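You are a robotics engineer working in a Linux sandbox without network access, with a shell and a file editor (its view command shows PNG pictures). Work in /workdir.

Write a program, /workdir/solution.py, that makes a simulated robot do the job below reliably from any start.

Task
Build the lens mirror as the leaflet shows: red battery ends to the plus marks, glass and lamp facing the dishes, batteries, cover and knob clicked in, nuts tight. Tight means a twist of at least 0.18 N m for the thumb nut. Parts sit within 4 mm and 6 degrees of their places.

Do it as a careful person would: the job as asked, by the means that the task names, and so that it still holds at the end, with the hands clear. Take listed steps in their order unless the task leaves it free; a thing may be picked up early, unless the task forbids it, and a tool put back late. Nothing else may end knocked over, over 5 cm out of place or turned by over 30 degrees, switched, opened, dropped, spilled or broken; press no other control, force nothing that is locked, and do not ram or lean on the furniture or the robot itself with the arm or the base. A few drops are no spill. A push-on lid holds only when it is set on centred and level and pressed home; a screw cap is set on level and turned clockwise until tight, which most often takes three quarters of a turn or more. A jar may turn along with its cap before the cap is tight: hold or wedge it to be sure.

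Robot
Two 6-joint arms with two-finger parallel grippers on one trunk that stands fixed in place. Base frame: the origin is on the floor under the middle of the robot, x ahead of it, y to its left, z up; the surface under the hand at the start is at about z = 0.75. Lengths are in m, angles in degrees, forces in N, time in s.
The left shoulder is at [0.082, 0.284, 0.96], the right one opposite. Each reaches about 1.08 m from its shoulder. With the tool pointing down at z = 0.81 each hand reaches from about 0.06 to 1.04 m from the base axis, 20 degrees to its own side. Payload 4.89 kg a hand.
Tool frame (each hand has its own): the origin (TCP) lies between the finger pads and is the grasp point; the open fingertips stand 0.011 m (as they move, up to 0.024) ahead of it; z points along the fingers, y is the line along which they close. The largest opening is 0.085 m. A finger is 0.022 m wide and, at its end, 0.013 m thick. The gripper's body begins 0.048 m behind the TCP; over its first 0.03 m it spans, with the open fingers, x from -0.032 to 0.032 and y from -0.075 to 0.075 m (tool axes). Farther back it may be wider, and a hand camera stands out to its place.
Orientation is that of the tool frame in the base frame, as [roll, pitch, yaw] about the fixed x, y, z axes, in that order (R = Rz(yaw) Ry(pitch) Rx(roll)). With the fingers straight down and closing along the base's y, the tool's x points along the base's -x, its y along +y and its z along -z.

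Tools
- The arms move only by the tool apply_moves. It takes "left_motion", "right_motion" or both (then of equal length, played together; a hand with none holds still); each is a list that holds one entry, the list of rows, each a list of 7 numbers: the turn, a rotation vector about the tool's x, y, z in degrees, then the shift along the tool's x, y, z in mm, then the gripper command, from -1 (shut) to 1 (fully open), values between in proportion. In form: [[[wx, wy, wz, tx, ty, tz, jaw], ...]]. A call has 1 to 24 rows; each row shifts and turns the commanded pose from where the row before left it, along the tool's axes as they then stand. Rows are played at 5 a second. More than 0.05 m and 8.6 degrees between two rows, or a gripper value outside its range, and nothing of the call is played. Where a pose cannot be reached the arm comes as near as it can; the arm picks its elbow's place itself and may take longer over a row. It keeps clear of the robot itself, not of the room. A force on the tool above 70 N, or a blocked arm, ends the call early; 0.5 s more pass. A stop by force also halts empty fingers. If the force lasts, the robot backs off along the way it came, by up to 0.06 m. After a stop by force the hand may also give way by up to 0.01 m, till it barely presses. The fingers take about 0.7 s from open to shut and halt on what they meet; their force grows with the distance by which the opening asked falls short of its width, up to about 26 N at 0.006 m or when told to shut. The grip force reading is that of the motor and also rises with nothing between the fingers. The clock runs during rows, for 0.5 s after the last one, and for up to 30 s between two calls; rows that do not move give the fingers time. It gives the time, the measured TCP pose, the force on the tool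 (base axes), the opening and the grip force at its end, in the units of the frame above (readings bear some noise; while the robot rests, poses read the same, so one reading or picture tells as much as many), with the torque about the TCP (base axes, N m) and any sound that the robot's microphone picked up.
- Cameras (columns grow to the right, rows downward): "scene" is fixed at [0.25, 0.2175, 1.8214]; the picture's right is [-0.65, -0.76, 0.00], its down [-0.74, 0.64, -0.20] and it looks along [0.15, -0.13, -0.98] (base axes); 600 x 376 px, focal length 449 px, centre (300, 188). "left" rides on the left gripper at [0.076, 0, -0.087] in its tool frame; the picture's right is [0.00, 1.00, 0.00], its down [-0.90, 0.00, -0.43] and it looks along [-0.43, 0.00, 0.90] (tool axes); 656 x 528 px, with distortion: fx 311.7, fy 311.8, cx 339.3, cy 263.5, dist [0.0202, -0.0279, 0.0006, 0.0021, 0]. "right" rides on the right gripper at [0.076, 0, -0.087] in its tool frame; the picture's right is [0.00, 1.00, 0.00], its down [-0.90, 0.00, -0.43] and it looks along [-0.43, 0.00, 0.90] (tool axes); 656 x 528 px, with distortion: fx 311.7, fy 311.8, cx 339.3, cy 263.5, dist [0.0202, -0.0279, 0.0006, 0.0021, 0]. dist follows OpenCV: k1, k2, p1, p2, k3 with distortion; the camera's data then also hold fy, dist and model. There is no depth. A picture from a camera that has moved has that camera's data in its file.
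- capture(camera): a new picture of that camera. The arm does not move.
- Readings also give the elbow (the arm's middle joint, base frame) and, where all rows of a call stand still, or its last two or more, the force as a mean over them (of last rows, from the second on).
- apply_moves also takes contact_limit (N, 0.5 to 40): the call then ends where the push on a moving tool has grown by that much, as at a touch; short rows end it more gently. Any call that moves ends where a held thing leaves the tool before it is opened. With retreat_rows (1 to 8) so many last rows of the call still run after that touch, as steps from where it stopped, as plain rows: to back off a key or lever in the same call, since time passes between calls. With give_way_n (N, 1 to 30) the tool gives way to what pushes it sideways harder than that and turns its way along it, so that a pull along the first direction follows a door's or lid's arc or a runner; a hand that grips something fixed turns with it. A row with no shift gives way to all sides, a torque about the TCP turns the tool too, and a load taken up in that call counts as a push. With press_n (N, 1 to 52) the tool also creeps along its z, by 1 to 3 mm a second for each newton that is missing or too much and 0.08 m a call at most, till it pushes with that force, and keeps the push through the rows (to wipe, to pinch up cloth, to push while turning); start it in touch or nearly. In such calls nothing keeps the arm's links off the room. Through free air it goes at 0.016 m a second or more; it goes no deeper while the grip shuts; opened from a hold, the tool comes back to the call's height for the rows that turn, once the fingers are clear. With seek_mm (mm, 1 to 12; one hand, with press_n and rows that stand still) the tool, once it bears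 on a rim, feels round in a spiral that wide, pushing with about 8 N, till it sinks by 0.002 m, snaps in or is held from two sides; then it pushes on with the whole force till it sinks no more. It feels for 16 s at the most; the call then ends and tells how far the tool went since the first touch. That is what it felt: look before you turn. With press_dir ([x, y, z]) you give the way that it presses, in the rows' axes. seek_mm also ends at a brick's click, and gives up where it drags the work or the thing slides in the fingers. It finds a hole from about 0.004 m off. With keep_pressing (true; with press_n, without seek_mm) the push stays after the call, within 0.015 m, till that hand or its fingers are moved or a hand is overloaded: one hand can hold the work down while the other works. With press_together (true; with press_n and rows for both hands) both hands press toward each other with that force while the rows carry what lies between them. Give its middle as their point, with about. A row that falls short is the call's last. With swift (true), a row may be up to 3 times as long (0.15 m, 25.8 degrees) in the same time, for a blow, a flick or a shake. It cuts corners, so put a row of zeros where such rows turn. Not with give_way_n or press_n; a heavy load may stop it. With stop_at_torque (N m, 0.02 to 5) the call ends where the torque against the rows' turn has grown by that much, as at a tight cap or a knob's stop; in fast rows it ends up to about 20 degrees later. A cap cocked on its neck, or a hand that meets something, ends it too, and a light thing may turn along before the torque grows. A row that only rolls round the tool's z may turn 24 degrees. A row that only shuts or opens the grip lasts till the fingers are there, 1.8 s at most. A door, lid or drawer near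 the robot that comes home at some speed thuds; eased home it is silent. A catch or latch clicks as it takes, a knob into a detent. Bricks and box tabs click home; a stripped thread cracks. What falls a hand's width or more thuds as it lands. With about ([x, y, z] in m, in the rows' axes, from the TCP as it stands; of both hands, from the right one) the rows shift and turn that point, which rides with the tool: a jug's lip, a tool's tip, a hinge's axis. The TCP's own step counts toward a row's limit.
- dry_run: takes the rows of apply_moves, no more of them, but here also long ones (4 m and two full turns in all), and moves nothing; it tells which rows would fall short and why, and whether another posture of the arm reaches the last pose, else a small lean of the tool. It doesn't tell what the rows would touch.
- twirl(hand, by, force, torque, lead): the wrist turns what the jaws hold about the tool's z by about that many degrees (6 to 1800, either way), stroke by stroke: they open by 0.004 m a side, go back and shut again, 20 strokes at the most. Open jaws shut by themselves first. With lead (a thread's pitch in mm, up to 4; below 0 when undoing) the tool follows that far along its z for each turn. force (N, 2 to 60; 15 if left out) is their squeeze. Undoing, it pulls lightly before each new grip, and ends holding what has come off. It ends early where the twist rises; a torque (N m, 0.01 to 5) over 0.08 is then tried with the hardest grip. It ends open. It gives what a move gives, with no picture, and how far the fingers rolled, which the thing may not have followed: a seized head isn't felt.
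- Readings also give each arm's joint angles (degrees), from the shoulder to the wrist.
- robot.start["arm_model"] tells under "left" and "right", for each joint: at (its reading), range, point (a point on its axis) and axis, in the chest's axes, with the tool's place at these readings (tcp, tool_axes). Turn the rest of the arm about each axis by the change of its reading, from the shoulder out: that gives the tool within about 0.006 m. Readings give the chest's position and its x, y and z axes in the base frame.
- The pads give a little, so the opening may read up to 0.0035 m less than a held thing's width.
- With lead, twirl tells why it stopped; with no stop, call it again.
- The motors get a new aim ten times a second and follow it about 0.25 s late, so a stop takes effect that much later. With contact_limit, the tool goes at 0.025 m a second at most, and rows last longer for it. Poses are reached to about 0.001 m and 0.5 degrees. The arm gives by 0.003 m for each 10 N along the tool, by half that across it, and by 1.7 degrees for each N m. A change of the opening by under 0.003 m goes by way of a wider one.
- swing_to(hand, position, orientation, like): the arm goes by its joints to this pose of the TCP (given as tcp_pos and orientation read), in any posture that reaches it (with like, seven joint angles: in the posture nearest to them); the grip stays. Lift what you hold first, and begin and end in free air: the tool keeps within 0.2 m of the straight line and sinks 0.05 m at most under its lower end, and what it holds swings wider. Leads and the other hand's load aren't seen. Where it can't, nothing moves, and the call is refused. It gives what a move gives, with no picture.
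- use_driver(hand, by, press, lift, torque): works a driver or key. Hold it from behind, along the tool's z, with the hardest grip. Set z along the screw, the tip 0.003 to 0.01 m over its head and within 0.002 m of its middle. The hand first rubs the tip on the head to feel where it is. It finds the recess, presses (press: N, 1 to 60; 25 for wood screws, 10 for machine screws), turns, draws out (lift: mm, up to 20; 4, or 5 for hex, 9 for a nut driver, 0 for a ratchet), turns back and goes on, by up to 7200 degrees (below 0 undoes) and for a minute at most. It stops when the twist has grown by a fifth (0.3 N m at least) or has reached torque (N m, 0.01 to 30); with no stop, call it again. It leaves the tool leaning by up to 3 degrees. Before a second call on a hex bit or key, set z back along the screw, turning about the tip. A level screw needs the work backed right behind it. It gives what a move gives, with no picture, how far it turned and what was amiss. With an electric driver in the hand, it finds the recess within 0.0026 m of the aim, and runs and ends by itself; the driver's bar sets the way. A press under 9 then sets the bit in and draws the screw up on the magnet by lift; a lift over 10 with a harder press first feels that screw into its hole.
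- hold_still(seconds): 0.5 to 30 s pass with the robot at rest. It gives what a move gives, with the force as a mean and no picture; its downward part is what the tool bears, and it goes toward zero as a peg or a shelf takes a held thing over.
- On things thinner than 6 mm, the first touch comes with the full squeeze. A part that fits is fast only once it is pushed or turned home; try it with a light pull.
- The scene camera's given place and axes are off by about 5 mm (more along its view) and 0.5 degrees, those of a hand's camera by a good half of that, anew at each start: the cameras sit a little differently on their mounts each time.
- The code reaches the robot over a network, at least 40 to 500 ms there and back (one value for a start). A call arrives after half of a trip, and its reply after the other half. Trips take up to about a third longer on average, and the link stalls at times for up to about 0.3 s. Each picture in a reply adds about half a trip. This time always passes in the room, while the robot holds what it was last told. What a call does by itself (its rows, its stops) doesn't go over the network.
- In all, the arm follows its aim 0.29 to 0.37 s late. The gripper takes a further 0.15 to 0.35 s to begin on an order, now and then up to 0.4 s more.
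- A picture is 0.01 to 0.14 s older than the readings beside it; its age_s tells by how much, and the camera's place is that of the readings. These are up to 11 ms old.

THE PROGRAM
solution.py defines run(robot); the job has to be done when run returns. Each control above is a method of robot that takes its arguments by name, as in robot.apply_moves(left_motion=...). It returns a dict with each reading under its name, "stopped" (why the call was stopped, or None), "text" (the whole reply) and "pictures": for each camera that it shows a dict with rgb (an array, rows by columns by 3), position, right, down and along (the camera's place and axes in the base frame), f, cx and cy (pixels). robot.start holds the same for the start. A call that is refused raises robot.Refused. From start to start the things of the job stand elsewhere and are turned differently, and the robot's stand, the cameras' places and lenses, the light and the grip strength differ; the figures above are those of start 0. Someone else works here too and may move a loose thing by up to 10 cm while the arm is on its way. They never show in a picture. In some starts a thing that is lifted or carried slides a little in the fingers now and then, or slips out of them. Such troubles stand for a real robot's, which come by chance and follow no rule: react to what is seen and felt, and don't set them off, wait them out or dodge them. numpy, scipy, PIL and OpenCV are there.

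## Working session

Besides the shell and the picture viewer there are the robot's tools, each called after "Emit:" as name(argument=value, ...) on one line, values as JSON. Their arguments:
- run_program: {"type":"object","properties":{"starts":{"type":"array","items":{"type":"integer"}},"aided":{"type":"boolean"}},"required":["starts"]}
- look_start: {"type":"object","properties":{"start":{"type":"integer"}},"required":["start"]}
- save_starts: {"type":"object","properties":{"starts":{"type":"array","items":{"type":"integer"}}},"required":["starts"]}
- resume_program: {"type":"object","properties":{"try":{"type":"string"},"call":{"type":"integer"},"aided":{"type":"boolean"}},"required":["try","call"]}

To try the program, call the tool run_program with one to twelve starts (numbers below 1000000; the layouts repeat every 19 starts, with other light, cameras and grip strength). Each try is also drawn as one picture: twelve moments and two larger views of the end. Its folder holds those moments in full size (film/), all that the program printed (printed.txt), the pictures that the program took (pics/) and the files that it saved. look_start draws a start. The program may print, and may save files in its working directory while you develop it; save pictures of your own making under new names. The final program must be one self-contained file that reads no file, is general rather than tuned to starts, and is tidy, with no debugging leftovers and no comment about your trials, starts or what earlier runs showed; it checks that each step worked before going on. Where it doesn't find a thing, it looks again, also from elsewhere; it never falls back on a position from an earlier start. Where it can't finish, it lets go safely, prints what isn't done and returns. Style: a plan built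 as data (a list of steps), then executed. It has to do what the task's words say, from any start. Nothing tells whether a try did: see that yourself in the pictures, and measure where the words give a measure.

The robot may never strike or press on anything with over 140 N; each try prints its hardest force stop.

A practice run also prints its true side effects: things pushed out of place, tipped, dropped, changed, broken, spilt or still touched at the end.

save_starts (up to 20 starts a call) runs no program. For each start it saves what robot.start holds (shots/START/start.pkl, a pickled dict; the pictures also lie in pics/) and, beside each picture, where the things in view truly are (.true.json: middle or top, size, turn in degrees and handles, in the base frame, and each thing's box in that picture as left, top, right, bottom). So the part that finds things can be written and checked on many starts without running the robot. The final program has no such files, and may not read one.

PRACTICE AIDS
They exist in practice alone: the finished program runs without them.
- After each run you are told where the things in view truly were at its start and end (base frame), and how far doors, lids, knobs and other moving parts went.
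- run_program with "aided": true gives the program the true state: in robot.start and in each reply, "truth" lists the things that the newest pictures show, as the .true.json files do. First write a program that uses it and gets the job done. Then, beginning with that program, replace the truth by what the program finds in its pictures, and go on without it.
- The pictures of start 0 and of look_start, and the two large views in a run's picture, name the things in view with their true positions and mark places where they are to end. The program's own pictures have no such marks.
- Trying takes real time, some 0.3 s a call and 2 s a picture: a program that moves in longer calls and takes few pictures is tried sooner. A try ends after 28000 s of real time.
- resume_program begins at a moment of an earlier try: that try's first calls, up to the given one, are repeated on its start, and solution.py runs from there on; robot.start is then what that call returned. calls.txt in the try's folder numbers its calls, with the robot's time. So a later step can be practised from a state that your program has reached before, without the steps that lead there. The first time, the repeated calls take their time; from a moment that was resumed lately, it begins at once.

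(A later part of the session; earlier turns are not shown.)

Emit:
run_program(starts=[55,56,57,58,59,60,61,62,63,64,65,66])

```text
start 55: the program ran to its end; ended at 1725 s after 745 calls; force stops 0; side effects: none; picture: runs/021_start55/film.png
truly, at the start (base frame, m): grooved post middle [0.618, 0.134, 0.853], turned -90.0 degrees; lens dish middle [0.386, -0.336, 0.758], turned 47.0 degrees; grooved post middle [0.618, 0.064, 0.853], turned -90.0 degrees; lens dish middle [0.423, -0.441, 0.762], turned -66.0 degrees; round mirror middle [0.618, -0.333, 0.819], turned -90.0 degrees; lamp bar middle [0.666, -0.054, 0.762], turned -104.0 degrees; battery middle [0.456, 0.03, 0.763], turned 149.0 degrees; battery middle [0.6, 0.231, 0.757], turned 69.0 degrees; battery middle [0.553, 0.015, 0.763], turned 162.0 degrees; thumb nut middle [0.362, -0.138, 0.757], turned 103.0 degrees; thumb nut middle [0.547, 0.1, 0.763], turned 62.0 degrees; battery cover middle [0.513, 0.245, 0.758], turned 118.0 degrees; dimmer knob middle [0.687, -0.286, 0.757], turned 11.0 degrees; mirror foot middle [0.523, -0.121, 0.775], turned -90.0 degrees; mirror board middle [0.533, -0.121, 0.766], turned -90.0 degrees; long peg middle [0.643, -0.585, 0.795], turned -90.0 degrees
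truly, at the end (base frame, m): grooved post middle [0.519, -0.192, 0.857], turned 89.0 degrees; lens dish middle [0.482, -0.072, 0.786], turned 94.0 degrees; grooved post middle [0.519, -0.048, 0.857], turned -92.0 degrees; lens dish middle [0.481, -0.169, 0.786], turned -21.0 degrees; round mirror middle [0.519, -0.12, 0.859], turned -90.0 degrees; lamp bar middle [0.517, -0.121, 0.933], turned -90.0 degrees; thumb nut middle [0.52, -0.044, 0.947], turned 71.0 degrees; thumb nut middle [0.519, -0.196, 0.947], turned 13.0 degrees; battery cover middle [0.558, -0.121, 0.79], turned 89.0 degrees; dimmer knob middle [0.481, -0.12, 0.792], turned 41.0 degrees; bottle brush middle [0.528, -0.645, 0.812], turned -90.0 degrees; washed cap middle [0.461, -0.585, 0.767], turned -90.0 degrees; washed cap middle [0.461, -0.645, 0.767], turned -90.0 degrees; brown mailer right front ear middle [0.417, 0.578, 0.751], turned to -0.0 degrees (shut 90.0, open 0.0); brown mailer right outer wall middle [0.496, 0.568, 0.751], turned to -0.0 degrees (shut 90.0, open 0.0); brown mailer right wall top middle [0.496, 0.535, 0.751], turned to -0.0 degrees (shut 90.0, open 0.0)
truly, parts that move: brown mailer right front ear turns from 90 (shut) to 0 (open) degrees: -0 at the start, -0 to -0 on the way, -0 at the end; brown mailer right outer wall turns from 90 (shut) to 0 (open) degrees: -0 at the start, -0 to -0 on the way, -0 at the end; brown mailer right wall top turns from 90 (shut) to 0 (open) degrees: -0 at the start, -0 to -0 on the way, -0 at the end; brown mailer right inner wall turns from 90 (shut) to 0 (open) degrees: -0 at the start, -0 to -0 on the way, -0 at the end
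done: middle battery
done: left battery
done: right battery
done: battery cover
done: dimmer knob
done: blue dish
done: green dish
done: right post
done: left post
done: mirror
done: lamp bar
done: right nut
done: left nut
the lens mirror is built

start 56: the program ran to its end; ended at 2036 s after 911 calls; force stops 0; side effects: none; picture: runs/021_start56/film.png
truly, at the start (base frame, m): grooved post middle [0.568, 0.134, 0.853], turned -90.0 degrees; lens dish middle [0.358, -0.089, 0.764], turned -63.0 degrees; grooved post middle [0.568, 0.064, 0.853], turned -90.0 degrees; lens dish middle [0.343, 0.046, 0.762], turned 114.0 degrees; round mirror middle [0.568, -0.333, 0.819], turned -90.0 degrees; lamp bar middle [0.59, -0.143, 0.763], turned 78.0 degrees; battery middle [0.471, 0.164, 0.763], turned -133.0 degrees; battery middle [0.532, -0.007, 0.763], turned -84.0 degrees; battery middle [0.543, 0.241, 0.757], turned 99.0 degrees; thumb nut middle [0.693, -0.061, 0.757], turned 117.0 degrees; thumb nut middle [0.346, 0.192, 0.758], turned 169.0 degrees; battery cover middle [0.642, 0.104, 0.762], turned -137.0 degrees; dimmer knob middle [0.627, -0.347, 0.757], turned 118.0 degrees; wipes box middle [0.513, 0.38, 0.758], turned -95.0 degrees; long peg middle [0.593, -0.585, 0.795], turned -90.0 degrees; mirror board middle [0.483, -0.121, 0.766], turned -90.0 degrees
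truly, at the end (base frame, m): grooved post middle [0.468, -0.193, 0.857], turned 88.0 degrees; lens dish middle [0.431, -0.072, 0.786], turned -74.0 degrees; grooved post middle [0.471, -0.049, 0.857], turned -93.0 degrees; lens dish middle [0.432, -0.168, 0.786], turned 138.0 degrees; round mirror middle [0.47, -0.121, 0.859], turned -91.0 degrees; lamp bar middle [0.467, -0.122, 0.933], turned -90.0 degrees; thumb nut middle [0.471, -0.044, 0.947], turned 68.0 degrees; thumb nut middle [0.468, -0.197, 0.947], turned 83.0 degrees; battery cover middle [0.509, -0.121, 0.79], turned -91.0 degrees; dimmer knob middle [0.432, -0.12, 0.792], turned 134.0 degrees; bottle brush middle [0.478, -0.645, 0.812], turned -90.0 degrees; washed cap middle [0.411, -0.585, 0.767], turned -90.0 degrees; short peg middle [0.518, -0.6, 0.78], turned -90.0 degrees; washed cap middle [0.411, -0.645, 0.767], turned -90.0 degrees; brown mailer right outer wall middle [0.446, 0.568, 0.751], turned to -0.0 degrees (shut 90.0, open 0.0); brown mailer right wall top middle [0.446, 0.535, 0.751], turned to -0.0 degrees (shut 90.0, open 0.0)
truly, parts that move: brown mailer right outer wall turns from 90 (shut) to 0 (open) degrees: -0 at the start, -0 to -0 on the way, -0 at the end; brown mailer right wall top turns from 90 (shut) to 0 (open) degrees: -0 at the start, -0 to -0 on the way, -0 at the end; brown mailer right front ear turns from 90 (shut) to 0 (open) degrees: -0 at the start, -0 to -0 on the way, -0 at the end; brown mailer right inner wall turns from 90 (shut) to 0 (open) degrees: -0 at the start, -0 to -0 on the way, -0 at the end
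done: middle battery
done: left battery
done: right battery
  battery cover: the cover is no longer where it was
done: battery cover
done: dimmer knob
done: blue dish
done: green dish
done: right post
done: left post
done: mirror
done: lamp bar
done: right nut
  left nut: the nut does not get tight
  left nut: the nut does not get tight
done: left nut
the lens mirror is built

start 57: the program ran to its end; ended at 1672 s after 759 calls; force stops 0; side effects: none; picture: runs/021_start57/film.png
truly, at the start (base frame, m): grooved post middle [0.518, 0.284, 0.853], turned -90.0 degrees; lens dish middle [0.368, -0.33, 0.758], turned -101.0 degrees; grooved post middle [0.518, 0.214, 0.853], turned -90.0 degrees; lens dish middle [0.296, 0.026, 0.762], turned 116.0 degrees; round mirror middle [0.518, -0.183, 0.819], turned -90.0 degrees; lamp bar middle [0.481, -0.277, 0.763], turned 91.0 degrees; battery middle [0.447, 0.398, 0.757], turned -158.0 degrees; battery middle [0.31, 0.116, 0.763], turned 71.0 degrees; battery middle [0.517, 0.003, 0.763], turned -171.0 degrees; thumb nut middle [0.616, 0.028, 0.757], turned 40.0 degrees; thumb nut middle [0.478, 0.221, 0.763], turned -144.0 degrees; battery cover middle [0.358, 0.415, 0.758], turned -132.0 degrees; dimmer knob middle [0.44, -0.201, 0.763], turned -171.0 degrees; mirror foot middle [0.423, 0.029, 0.775], turned -90.0 degrees; mirror leaflet middle [0.807, -0.009, 0.883], turned -95.0 degrees; mirror board middle [0.433, 0.029, 0.766], turned -90.0 degrees
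truly, at the end (base frame, m): grooved post middle [0.419, -0.043, 0.857], turned 89.0 degrees; lens dish middle [0.381, 0.077, 0.786], turned -55.0 degrees; grooved post middle [0.42, 0.101, 0.857], turned -92.0 degrees; lens dish middle [0.382, -0.019, 0.786], turned 67.0 degrees; round mirror middle [0.419, 0.029, 0.859], turned -90.0 degrees; lamp bar middle [0.417, 0.027, 0.933], turned -89.0 degrees; thumb nut middle [0.419, -0.048, 0.947], turned 11.0 degrees; thumb nut middle [0.42, 0.105, 0.947], turned 169.0 degrees; battery cover middle [0.458, 0.029, 0.79], turned -90.0 degrees; dimmer knob middle [0.381, 0.029, 0.792], turned -128.0 degrees; bottle brush middle [0.428, -0.495, 0.812], turned -90.0 degrees; short peg middle [0.468, -0.54, 0.78], turned -90.0 degrees; long peg middle [0.543, -0.555, 0.795], turned -90.0 degrees; washed cap middle [0.361, -0.555, 0.767], turned -90.0 degrees; long peg middle [0.543, -0.495, 0.795], turned -90.0 degrees; washed cap middle [0.361, -0.495, 0.767], turned -90.0 degrees
truly, parts that move: brown mailer right inner wall turns from 90 (shut) to 0 (open) degrees: -0 at the start, -0 to -0 on the way, -0 at the end
done: middle battery
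done: left battery
done: right battery
done: battery cover
done: dimmer knob
done: blue dish
done: green dish
done: right post
done: left post
done: mirror
done: lamp bar
done: right nut
done: left nut
the lens mirror is built

start 58: the program ran to its end; ended at 1741 s after 857 calls; force stops 0; side effects: none; picture: runs/021_start58/film.png
truly, at the start (base frame, m): grooved post middle [0.468, 0.284, 0.853], turned -90.0 degrees; lens dish middle [0.252, -0.015, 0.764], turned 136.0 degrees; grooved post middle [0.468, 0.214, 0.853], turned -90.0 degrees; lens dish middle [0.567, -0.113, 0.758], turned 164.0 degrees; round mirror middle [0.468, -0.183, 0.819], turned -90.0 degrees; lamp bar middle [0.405, -0.303, 0.76], turned 6.0 degrees; battery middle [0.372, 0.396, 0.757], turned -94.0 degrees; battery middle [0.281, 0.285, 0.763], turned 98.0 degrees; battery middle [0.594, 0.135, 0.757], turned 167.0 degrees; thumb nut middle [0.216, 0.092, 0.757], turned 126.0 degrees; thumb nut middle [0.262, 0.412, 0.757], turned 157.0 degrees; battery cover middle [0.451, 0.373, 0.762], turned 63.0 degrees; dimmer knob middle [0.505, -0.216, 0.763], turned 157.0 degrees; mirror leaflet middle [0.742, 0.077, 0.883], turned -81.0 degrees; mirror board middle [0.383, 0.029, 0.766], turned -90.0 degrees; mirror foot middle [0.373, 0.029, 0.775], turned -90.0 degrees
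truly, at the end (base frame, m): grooved post middle [0.369, -0.043, 0.857], turned 89.0 degrees; lens dish middle [0.332, 0.078, 0.786], turned 91.0 degrees; grooved post middle [0.37, 0.101, 0.857], turned -92.0 degrees; lens dish middle [0.331, -0.019, 0.786], turned -169.0 degrees; round mirror middle [0.369, 0.03, 0.859], turned -90.0 degrees; lamp bar middle [0.367, 0.03, 0.933], turned -90.0 degrees; thumb nut middle [0.369, -0.047, 0.947], turned 92.0 degrees; thumb nut middle [0.37, 0.106, 0.947], turned 53.0 degrees; battery cover middle [0.408, 0.029, 0.79], turned 90.0 degrees; dimmer knob middle [0.331, 0.03, 0.792], turned -156.0 degrees; bottle brush middle [0.378, -0.495, 0.812], turned -90.0 degrees; long peg middle [0.493, -0.555, 0.795], turned -90.0 degrees; short peg middle [0.418, -0.54, 0.78], turned -90.0 degrees; long peg middle [0.493, -0.495, 0.795], turned -90.0 degrees; wipes box middle [0.413, 0.53, 0.758], turned -95.0 degrees; long peg middle [0.493, -0.435, 0.795], turned -90.0 degrees
truly, parts that move: brown mailer right inner wall turns from 90 (shut) to 0 (open) degrees: -0 at the start, -0 to -0 on the way, -0 at the end
done: middle battery
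done: left battery
  right battery: the left hand was stopped on its way (stopped in row 15 (left hand): the held thing left the tool; the commanded pose is now the measured one)
done: right battery
done: battery cover
done: dimmer knob
done: blue dish
done: green dish
done: right post
done: left post
done: mirror
done: lamp bar
done: right nut
done: left nut
the lens mirror is built

start 59: the program ran to its end; ended at 1635 s after 734 calls; force stops 0; side effects: none; picture: runs/021_start59/film.png
truly, at the start (base frame, m): grooved post middle [0.518, 0.284, 0.853], turned -90.0 degrees; lens dish middle [0.31, 0.057, 0.764], turned -140.0 degrees; grooved post middle [0.518, 0.214, 0.853], turned -90.0 degrees; lens dish middle [0.411, -0.147, 0.764], turned -43.0 degrees; round mirror middle [0.518, -0.183, 0.819], turned -90.0 degrees; lamp bar middle [0.616, -0.023, 0.76], turned 51.0 degrees; battery middle [0.399, 0.282, 0.763], turned -156.0 degrees; battery middle [0.533, 0.133, 0.763], turned -65.0 degrees; battery middle [0.307, 0.319, 0.763], turned -180.0 degrees; thumb nut middle [0.489, 0.323, 0.763], turned 94.0 degrees; thumb nut middle [0.322, -0.074, 0.763], turned -74.0 degrees; battery cover middle [0.581, 0.27, 0.762], turned -103.0 degrees; dimmer knob middle [0.321, -0.17, 0.763], turned -23.0 degrees; mirror foot middle [0.423, 0.029, 0.775], turned -90.0 degrees; mirror board middle [0.433, 0.029, 0.766], turned -90.0 degrees; wipes box middle [0.463, 0.53, 0.758], turned -95.0 degrees
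truly, at the end (base frame, m): grooved post middle [0.419, -0.043, 0.857], turned 89.0 degrees; lens dish middle [0.381, 0.077, 0.786], turned -149.0 degrees; grooved post middle [0.419, 0.101, 0.858], turned -92.0 degrees; lens dish middle [0.382, -0.019, 0.786], turned -25.0 degrees; round mirror middle [0.419, 0.029, 0.859], turned -90.0 degrees; lamp bar middle [0.416, 0.029, 0.933], turned -90.0 degrees; thumb nut middle [0.419, 0.105, 0.947], turned 35.0 degrees; thumb nut middle [0.419, -0.047, 0.947], turned -103.0 degrees; battery cover middle [0.458, 0.029, 0.79], turned 90.0 degrees; dimmer knob middle [0.381, 0.029, 0.792], turned -11.0 degrees; bottle brush middle [0.428, -0.495, 0.812], turned -90.0 degrees; short peg middle [0.468, -0.54, 0.78], turned -90.0 degrees; long peg middle [0.543, -0.555, 0.795], turned -90.0 degrees; washed cap middle [0.361, -0.555, 0.767], turned -90.0 degrees; long peg middle [0.543, -0.495, 0.795], turned -90.0 degrees; washed cap middle [0.361, -0.495, 0.767], turned -90.0 degrees
truly, parts that move: brown mailer right inner wall turns from 90 (shut) to 0 (open) degrees: -0 at the start, -0 to -0 on the way, -0 at the end
done: middle battery
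done: left battery
done: right battery
done: battery cover
done: dimmer knob
done: blue dish
done: green dish
done: right post
done: left post
done: mirror
done: lamp bar
done: right nut
done: left nut
the lens mirror is built

start 60: the program ran to its end; ended at 1779 s after 807 calls; force stops 0; side effects: none; picture: runs/021_start60/film.png
truly, at the start (base frame, m): grooved post middle [0.468, 0.284, 0.853], turned -90.0 degrees; lens dish middle [0.228, 0.137, 0.758], turned 62.0 degrees; grooved post middle [0.468, 0.214, 0.853], turned -90.0 degrees; lens dish middle [0.534, -0.134, 0.758], turned -24.0 degrees; round mirror middle [0.468, -0.183, 0.819], turned -90.0 degrees; lamp bar middle [0.344, -0.181, 0.763], turned -66.0 degrees; battery middle [0.42, 0.336, 0.763], turned -47.0 degrees; battery middle [0.488, 0.082, 0.763], turned -124.0 degrees; battery middle [0.402, 0.235, 0.763], turned 81.0 degrees; thumb nut middle [0.238, 0.214, 0.757], turned -159.0 degrees; thumb nut middle [0.56, -0.06, 0.757], turned 68.0 degrees; battery cover middle [0.537, 0.163, 0.762], turned -179.0 degrees; dimmer knob middle [0.248, -0.028, 0.761], turned 154.0 degrees; mirror leaflet middle [0.709, 0.057, 0.883], turned -95.0 degrees; wipes box middle [0.413, 0.53, 0.758], turned -95.0 degrees; mirror foot middle [0.373, 0.029, 0.775], turned -90.0 degrees
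truly, at the end (base frame, m): grooved post middle [0.369, -0.042, 0.857], turned 89.0 degrees; lens dish middle [0.332, 0.077, 0.786], turned 107.0 degrees; grooved post middle [0.37, 0.101, 0.857], turned -92.0 degrees; lens dish middle [0.332, -0.018, 0.786], turned 35.0 degrees; round mirror middle [0.369, 0.029, 0.859], turned -90.0 degrees; lamp bar middle [0.367, 0.03, 0.933], turned -90.0 degrees; thumb nut middle [0.37, 0.105, 0.947], turned 136.0 degrees; thumb nut middle [0.369, -0.047, 0.947], turned 54.0 degrees; battery cover middle [0.409, 0.029, 0.79], turned 89.0 degrees; dimmer knob middle [0.332, 0.029, 0.792], turned 155.0 degrees; bottle brush middle [0.378, -0.495, 0.812], turned -90.0 degrees; long peg middle [0.493, -0.555, 0.795], turned -90.0 degrees; short peg middle [0.418, -0.54, 0.78], turned -90.0 degrees; long peg middle [0.493, -0.495, 0.795], turned -90.0 degrees; long peg middle [0.493, -0.435, 0.795], turned -90.0 degrees; short peg middle [0.418, -0.45, 0.78], turned -90.0 degrees
truly, parts that move: brown mailer right inner wall turns from 90 (shut) to 0 (open) degrees: -0 at the start, -0 to -0 on the way, -0 at the end; brown mailer right back ear turns from 90 (shut) to 0 (open) degrees: 0 at the start, 0 to 0 on the way, 0 at the end
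done: middle battery
done: left battery
done: right battery
done: battery cover
done: dimmer knob
done: blue dish
done: green dish
done: right post
done: left post
done: mirror
done: lamp bar
done: right nut
  left nut: the fingers met something on their way to the nut
done: left nut
the lens mirror is built

start 61: the program ran to its end; ended at 1807 s after 839 calls; force stops 0; side effects: none; picture: runs/021_start61/film.png
truly, at the start (base frame, m): grooved post middle [0.568, 0.234, 0.853], turned -90.0 degrees; lens dish middle [0.338, -0.209, 0.761], turned 118.0 degrees; grooved post middle [0.568, 0.164, 0.853], turned -90.0 degrees; lens dish middle [0.632, -0.238, 0.758], turned 42.0 degrees; round mirror middle [0.568, -0.233, 0.819], turned -90.0 degrees; lamp bar middle [0.476, -0.233, 0.763], turned -90.0 degrees; battery middle [0.583, 0.312, 0.757], turned -109.0 degrees; battery middle [0.653, 0.243, 0.757], turned 9.0 degrees; battery middle [0.439, 0.315, 0.757], turned -19.0 degrees; thumb nut middle [0.577, 0.073, 0.763], turned -85.0 degrees; thumb nut middle [0.637, -0.147, 0.757], turned 70.0 degrees; battery cover middle [0.506, 0.223, 0.764], turned 76.0 degrees; dimmer knob middle [0.336, -0.278, 0.757], turned 6.0 degrees; mirror foot middle [0.473, -0.021, 0.775], turned -90.0 degrees; mirror board middle [0.483, -0.021, 0.766], turned -90.0 degrees; wipes box middle [0.513, 0.48, 0.758], turned -95.0 degrees
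truly, at the end (base frame, m): grooved post middle [0.469, -0.092, 0.858], turned 89.0 degrees; lens dish middle [0.431, 0.027, 0.786], turned 179.0 degrees; grooved post middle [0.469, 0.051, 0.858], turned -92.0 degrees; lens dish middle [0.431, -0.068, 0.786], turned 72.0 degrees; round mirror middle [0.469, -0.021, 0.859], turned -90.0 degrees; lamp bar middle [0.465, -0.021, 0.933], turned -90.0 degrees; thumb nut middle [0.468, -0.096, 0.947], turned -130.0 degrees; thumb nut middle [0.468, 0.055, 0.947], turned 66.0 degrees; battery cover middle [0.508, -0.021, 0.79], turned 90.0 degrees; dimmer knob middle [0.431, -0.02, 0.792], turned 51.0 degrees; bottle brush middle [0.478, -0.545, 0.812], turned -90.0 degrees; washed cap middle [0.411, -0.545, 0.767], turned -90.0 degrees; washed cap middle [0.411, -0.605, 0.767], turned -90.0 degrees; washed cap middle [0.411, -0.485, 0.767], turned -90.0 degrees; short peg middle [0.518, -0.59, 0.78], turned -90.0 degrees; short peg middle [0.518, -0.5, 0.78], turned -90.0 degrees
truly, parts that move: brown mailer right inner wall turns from 90 (shut) to 0 (open) degrees: -0 at the start, -0 to -0 on the way, -0 at the end; brown mailer right wall top turns from 90 (shut) to 0 (open) degrees: -0 at the start, -0 to -0 on the way, -0 at the end
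  middle battery: the battery is no longer where it was
done: middle battery
done: left battery
  right battery: the battery sits awkwardly in the fingers
done: right battery
done: battery cover
done: dimmer knob
done: blue dish
done: green dish
done: right post
done: left post
done: mirror
done: lamp bar
done: right nut
done: left nut
the lens mirror is built

start 62: the program ran to its end; ended at 1873 s after 770 calls; force stops 0; side effects: none; picture: runs/021_start62/film.png
truly, at the start (base frame, m): grooved post middle [0.518, 0.184, 0.853], turned -90.0 degrees; lens dish middle [0.579, -0.315, 0.761], turned 129.0 degrees; grooved post middle [0.518, 0.114, 0.853], turned -90.0 degrees; lens dish middle [0.604, -0.135, 0.758], turned -81.0 degrees; round mirror middle [0.518, -0.283, 0.819], turned -90.0 degrees; lamp bar middle [0.384, -0.247, 0.763], turned 146.0 degrees; battery middle [0.363, 0.094, 0.763], turned -102.0 degrees; battery middle [0.529, 0.01, 0.763], turned 3.0 degrees; battery middle [0.606, 0.127, 0.757], turned 68.0 degrees; thumb nut middle [0.28, 0.064, 0.757], turned -97.0 degrees; thumb nut middle [0.478, 0.274, 0.757], turned 101.0 degrees; battery cover middle [0.366, 0.28, 0.761], turned 44.0 degrees; dimmer knob middle [0.34, -0.384, 0.762], turned -163.0 degrees; mirror leaflet middle [0.75, -0.187, 0.883], turned -90.0 degrees; long peg middle [0.543, -0.535, 0.795], turned -90.0 degrees; short peg middle [0.468, -0.55, 0.78], turned -90.0 degrees
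truly, at the end (base frame, m): grooved post middle [0.419, -0.143, 0.857], turned 89.0 degrees; lens dish middle [0.381, -0.024, 0.786], turned 172.0 degrees; grooved post middle [0.42, 0.001, 0.857], turned -92.0 degrees; lens dish middle [0.381, -0.12, 0.786], turned -94.0 degrees; round mirror middle [0.42, -0.071, 0.859], turned -90.0 degrees; lamp bar middle [0.417, -0.071, 0.933], turned -90.0 degrees; thumb nut middle [0.419, -0.147, 0.947], turned -128.0 degrees; thumb nut middle [0.42, 0.005, 0.947], turned 42.0 degrees; battery cover middle [0.459, -0.071, 0.79], turned -90.0 degrees; dimmer knob middle [0.382, -0.071, 0.792], turned -88.0 degrees; bottle brush middle [0.428, -0.595, 0.812], turned -90.0 degrees; short peg middle [0.468, -0.55, 0.78], turned -90.0 degrees; long peg middle [0.543, -0.535, 0.795], turned -90.0 degrees; long peg middle [0.543, -0.595, 0.795], turned -90.0 degrees; washed cap middle [0.361, -0.535, 0.767], turned -90.0 degrees; short peg middle [0.468, -0.64, 0.78], turned -90.0 degrees
truly, parts that move: brown mailer right inner wall turns from 90 (shut) to 0 (open) degrees: -0 at the start, -0 to -0 on the way, -0 at the end; brown mailer right wall top turns from 90 (shut) to 0 (open) degrees: -0 at the start, -0 to -0 on the way, -0 at the end; brown mailer right outer wall turns from 90 (shut) to 0 (open) degrees: -0 at the start, -0 to -0 on the way, -0 at the end
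done: middle battery
done: left battery
done: right battery
  battery cover: the cover is no longer where it was
done: battery cover
done: dimmer knob
done: blue dish
done: green dish
done: right post
done: left post
done: mirror
done: lamp bar
done: right nut
done: left nut
the lens mirror is built

start 63: the program ran to its end; ended at 1904 s after 798 calls; force stops 0; side effects: none; picture: runs/021_start63/film.png
truly, at the start (base frame, m): grooved post middle [0.568, 0.184, 0.853], turned -90.0 degrees; lens dish middle [0.341, -0.042, 0.761], turned 93.0 degrees; grooved post middle [0.568, 0.114, 0.853], turned -90.0 degrees; lens dish middle [0.591, 0.035, 0.764], turned -144.0 degrees; round mirror middle [0.568, -0.283, 0.819], turned -90.0 degrees; lamp bar middle [0.456, -0.425, 0.757], turned 176.0 degrees; battery middle [0.501, 0.224, 0.763], turned 97.0 degrees; battery middle [0.502, 0.29, 0.757], turned 1.0 degrees; battery middle [0.568, -0.06, 0.763], turned 175.0 degrees; thumb nut middle [0.438, 0.232, 0.763], turned -124.0 degrees; thumb nut middle [0.635, 0.162, 0.757], turned -124.0 degrees; battery cover middle [0.622, -0.157, 0.763], turned -97.0 degrees; dimmer knob middle [0.601, -0.238, 0.763], turned 5.0 degrees; wipes box middle [0.513, 0.43, 0.758], turned -95.0 degrees; mirror foot middle [0.473, -0.071, 0.775], turned -90.0 degrees; mirror board middle [0.483, -0.071, 0.766], turned -90.0 degrees
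truly, at the end (base frame, m): grooved post middle [0.469, 0.001, 0.857], turned -92.0 degrees; lens dish middle [0.431, -0.023, 0.786], turned 62.0 degrees; grooved post middle [0.469, -0.144, 0.857], turned 89.0 degrees; lens dish middle [0.431, -0.119, 0.786], turned -171.0 degrees; round mirror middle [0.469, -0.071, 0.859], turned -90.0 degrees; lamp bar middle [0.467, -0.072, 0.933], turned -89.0 degrees; thumb nut middle [0.469, -0.148, 0.947], turned 176.0 degrees; thumb nut middle [0.469, 0.005, 0.947], turned -172.0 degrees; battery cover middle [0.508, -0.071, 0.79], turned -90.0 degrees; dimmer knob middle [0.431, -0.071, 0.792], turned 34.0 degrees; bottle brush middle [0.478, -0.595, 0.812], turned -90.0 degrees; washed cap middle [0.411, -0.535, 0.767], turned -90.0 degrees; washed cap middle [0.411, -0.595, 0.767], turned -90.0 degrees; short peg middle [0.518, -0.55, 0.78], turned -90.0 degrees; washed cap middle [0.411, -0.655, 0.767], turned -90.0 degrees; short peg middle [0.518, -0.64, 0.78], turned -90.0 degrees
truly, parts that move: brown mailer right inner wall turns from 90 (shut) to 0 (open) degrees: -0 at the start, -0 to -0 on the way, -0 at the end; brown mailer right wall top turns from 90 (shut) to 0 (open) degrees: -0 at the start, -0 to -0 on the way, -0 at the end; brown mailer right outer wall turns from 90 (shut) to 0 (open) degrees: -0 at the start, -0 to -0 on the way, -0 at the end
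done: middle battery
done: left battery
  right battery: the fingers met something on their way to the battery
done: right battery
done: battery cover
done: dimmer knob
done: blue dish
done: green dish
done: right post
done: left post
done: mirror
done: lamp bar
done: right nut
done: left nut
the lens mirror is built

start 64: the program ran to its end; ended at 1759 s after 734 calls; force stops 0; side effects: none; picture: runs/021_start64/film.png
truly, at the start (base frame, m): grooved post middle [0.568, 0.134, 0.853], turned -90.0 degrees; lens dish middle [0.329, -0.4, 0.758], turned 12.0 degrees; grooved post middle [0.568, 0.064, 0.853], turned -90.0 degrees; lens dish middle [0.34, -0.194, 0.761], turned -124.0 degrees; round mirror middle [0.568, -0.333, 0.819], turned -90.0 degrees; lamp bar middle [0.476, -0.333, 0.763], turned -90.0 degrees; battery middle [0.419, 0.208, 0.76], turned 7.0 degrees; battery middle [0.606, 0.212, 0.757], turned -108.0 degrees; battery middle [0.49, 0.168, 0.763], turned 35.0 degrees; thumb nut middle [0.441, 0.276, 0.757], turned 133.0 degrees; thumb nut middle [0.319, 0.09, 0.757], turned -122.0 degrees; battery cover middle [0.627, -0.099, 0.763], turned -62.0 degrees; dimmer knob middle [0.328, -0.258, 0.757], turned -100.0 degrees; mirror leaflet middle [0.819, -0.163, 0.883], turned -81.0 degrees; wipes box middle [0.513, 0.38, 0.758], turned -95.0 degrees; mirror foot middle [0.473, -0.121, 0.775], turned -90.0 degrees
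truly, at the end (base frame, m): grooved post middle [0.469, -0.193, 0.857], turned 89.0 degrees; lens dish middle [0.431, -0.072, 0.786], turned 72.0 degrees; grooved post middle [0.469, -0.049, 0.857], turned -92.0 degrees; lens dish middle [0.431, -0.168, 0.786], turned -156.0 degrees; round mirror middle [0.469, -0.121, 0.859], turned -90.0 degrees; lamp bar middle [0.465, -0.121, 0.933], turned -90.0 degrees; thumb nut middle [0.469, -0.045, 0.947], turned 73.0 degrees; thumb nut middle [0.468, -0.197, 0.947], turned -170.0 degrees; battery cover middle [0.508, -0.121, 0.79], turned -91.0 degrees; dimmer knob middle [0.431, -0.121, 0.792], turned -68.0 degrees; bottle brush middle [0.478, -0.645, 0.812], turned -90.0 degrees; washed cap middle [0.411, -0.585, 0.767], turned -90.0 degrees; short peg middle [0.518, -0.6, 0.78], turned -90.0 degrees; washed cap middle [0.411, -0.645, 0.767], turned -90.0 degrees; brown mailer right outer wall middle [0.446, 0.567, 0.751], turned to -0.0 degrees (shut 90.0, open 0.0); brown mailer right inner wall middle [0.446, 0.504, 0.751], turned to -0.0 degrees (shut 90.0, open 0.0)
truly, parts that move: brown mailer right outer wall turns from 90 (shut) to 0 (open) degrees: -0 at the start, -0 to -0 on the way, -0 at the end; brown mailer right wall top turns from 90 (shut) to 0 (open) degrees: -0 at the start, -0 to -0 on the way, -0 at the end; brown mailer right front ear turns from 90 (shut) to 0 (open) degrees: -0 at the start, -0 to -0 on the way, -0 at the end; brown mailer right back ear turns from 90 (shut) to 0 (open) degrees: 0 at the start, 0 to 0 on the way, 0 at the end; brown mailer right inner wall turns from 90 (shut) to 0 (open) degrees: -0 at the start, -0 to -0 on the way, -0 at the end
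done: middle battery
done: left battery
done: right battery
done: battery cover
done: dimmer knob
done: blue dish
done: green dish
done: right post
done: left post
done: mirror
done: lamp bar
done: right nut
done: left nut
the lens mirror is built

start 65: the program ran to its end; ended at 1646 s after 772 calls; force stops 0; side effects: none; picture: runs/021_start65/film.png
truly, at the start (base frame, m): grooved post middle [0.518, 0.284, 0.853], turned -90.0 degrees; lens dish middle [0.575, -0.246, 0.761], turned -65.0 degrees; grooved post middle [0.518, 0.214, 0.853], turned -90.0 degrees; lens dish middle [0.26, -0.112, 0.758], turned -71.0 degrees; round mirror middle [0.518, -0.183, 0.819], turned -90.0 degrees; lamp bar middle [0.441, -0.306, 0.757], turned -171.0 degrees; battery middle [0.269, 0.138, 0.757], turned 135.0 degrees; battery middle [0.277, 0.31, 0.757], turned 43.0 degrees; battery middle [0.278, -0.035, 0.757], turned 83.0 degrees; thumb nut middle [0.586, 0.096, 0.757], turned 22.0 degrees; thumb nut middle [0.345, 0.19, 0.763], turned -90.0 degrees; battery cover middle [0.451, 0.309, 0.764], turned 108.0 degrees; dimmer knob middle [0.268, -0.267, 0.757], turned -107.0 degrees; mirror leaflet middle [0.772, -0.095, 0.883], turned -105.0 degrees; long peg middle [0.543, -0.435, 0.795], turned -90.0 degrees; mirror foot middle [0.423, 0.029, 0.775], turned -90.0 degrees
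truly, at the end (base frame, m): grooved post middle [0.419, -0.043, 0.857], turned 88.0 degrees; lens dish middle [0.382, 0.078, 0.786], turned -15.0 degrees; grooved post middle [0.419, 0.101, 0.857], turned -92.0 degrees; lens dish middle [0.381, -0.018, 0.786], turned -75.0 degrees; round mirror middle [0.419, 0.029, 0.859], turned -90.0 degrees; lamp bar middle [0.417, 0.028, 0.933], turned -90.0 degrees; thumb nut middle [0.419, -0.047, 0.947], turned -26.0 degrees; thumb nut middle [0.42, 0.106, 0.947], turned -137.0 degrees; battery cover middle [0.458, 0.029, 0.79], turned 90.0 degrees; dimmer knob middle [0.381, 0.029, 0.792], turned -92.0 degrees; bottle brush middle [0.428, -0.495, 0.812], turned -90.0 degrees; short peg middle [0.468, -0.54, 0.78], turned -90.0 degrees; long peg middle [0.543, -0.555, 0.795], turned -90.0 degrees; washed cap middle [0.361, -0.555, 0.767], turned -90.0 degrees; long peg middle [0.543, -0.495, 0.795], turned -90.0 degrees; washed cap middle [0.361, -0.495, 0.767], turned -90.0 degrees
truly, parts that move: brown mailer right inner wall turns from 90 (shut) to 0 (open) degrees: -0 at the start, -0 to -0 on the way, -0 at the end
done: middle battery
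done: left battery
done: right battery
done: battery cover
done: dimmer knob
done: blue dish
done: green dish
done: right post
done: left post
done: mirror
done: lamp bar
done: right nut
done: left nut
the lens mirror is built

start 66: the program ran to its end; ended at 1680 s after 799 calls; force stops 0; side effects: none; picture: runs/021_start66/film.png
truly, at the start (base frame, m): grooved post middle [0.518, 0.184, 0.853], turned -90.0 degrees; lens dish middle [0.62, -0.201, 0.758], turned 34.0 degrees; grooved post middle [0.518, 0.114, 0.853], turned -90.0 degrees; lens dish middle [0.58, -0.024, 0.758], turned -78.0 degrees; round mirror middle [0.518, -0.283, 0.819], turned -90.0 degrees; lamp bar middle [0.426, -0.283, 0.763], turned -90.0 degrees; battery middle [0.47, 0.053, 0.763], turned 89.0 degrees; battery middle [0.276, -0.028, 0.757], turned -89.0 degrees; battery middle [0.323, 0.26, 0.757], turned 93.0 degrees; thumb nut middle [0.317, -0.157, 0.763], turned 81.0 degrees; thumb nut middle [0.283, -0.214, 0.757], turned 150.0 degrees; battery cover middle [0.438, 0.229, 0.764], turned 54.0 degrees; dimmer knob middle [0.473, -0.309, 0.763], turned -36.0 degrees; long peg middle [0.543, -0.535, 0.795], turned -90.0 degrees; long peg middle [0.543, -0.595, 0.795], turned -90.0 degrees; bottle brush middle [0.428, -0.595, 0.812], turned -90.0 degrees
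truly, at the end (base frame, m): grooved post middle [0.419, -0.143, 0.857], turned 89.0 degrees; lens dish middle [0.382, -0.023, 0.786], turned 48.0 degrees; grooved post middle [0.419, 0.001, 0.857], turned -92.0 degrees; lens dish middle [0.381, -0.119, 0.786], turned -122.0 degrees; round mirror middle [0.419, -0.071, 0.859], turned -90.0 degrees; lamp bar middle [0.417, -0.072, 0.933], turned -89.0 degrees; thumb nut middle [0.419, -0.147, 0.947], turned 49.0 degrees; thumb nut middle [0.419, 0.005, 0.947], turned 146.0 degrees; battery cover middle [0.458, -0.071, 0.79], turned 90.0 degrees; dimmer knob middle [0.381, -0.071, 0.792], turned 8.0 degrees; bottle brush middle [0.428, -0.595, 0.812], turned -90.0 degrees; short peg middle [0.468, -0.55, 0.78], turned -90.0 degrees; long peg middle [0.543, -0.535, 0.795], turned -90.0 degrees; long peg middle [0.543, -0.595, 0.795], turned -90.0 degrees; short peg middle [0.468, -0.64, 0.78], turned -90.0 degrees; washed cap middle [0.361, -0.535, 0.767], turned -90.0 degrees
truly, parts that move: brown mailer right inner wall turns from 90 (shut) to 0 (open) degrees: -0 at the start, -0 to -0 on the way, -0 at the end; brown mailer right wall top turns from 90 (shut) to 0 (open) degrees: -0 at the start, -0 to -0 on the way, -0 at the end; brown mailer right outer wall turns from 90 (shut) to 0 (open) degrees: -0 at the start, -0 to -0 on the way, -0 at the end
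done: middle battery
done: left battery
  right battery: the battery did not come up with the fingers
done: right battery
done: battery cover
done: dimmer knob
done: blue dish
done: green dish
done: right post
done: left post
done: mirror
done: lamp bar
done: right nut
done: left nut
the lens mirror is built
```

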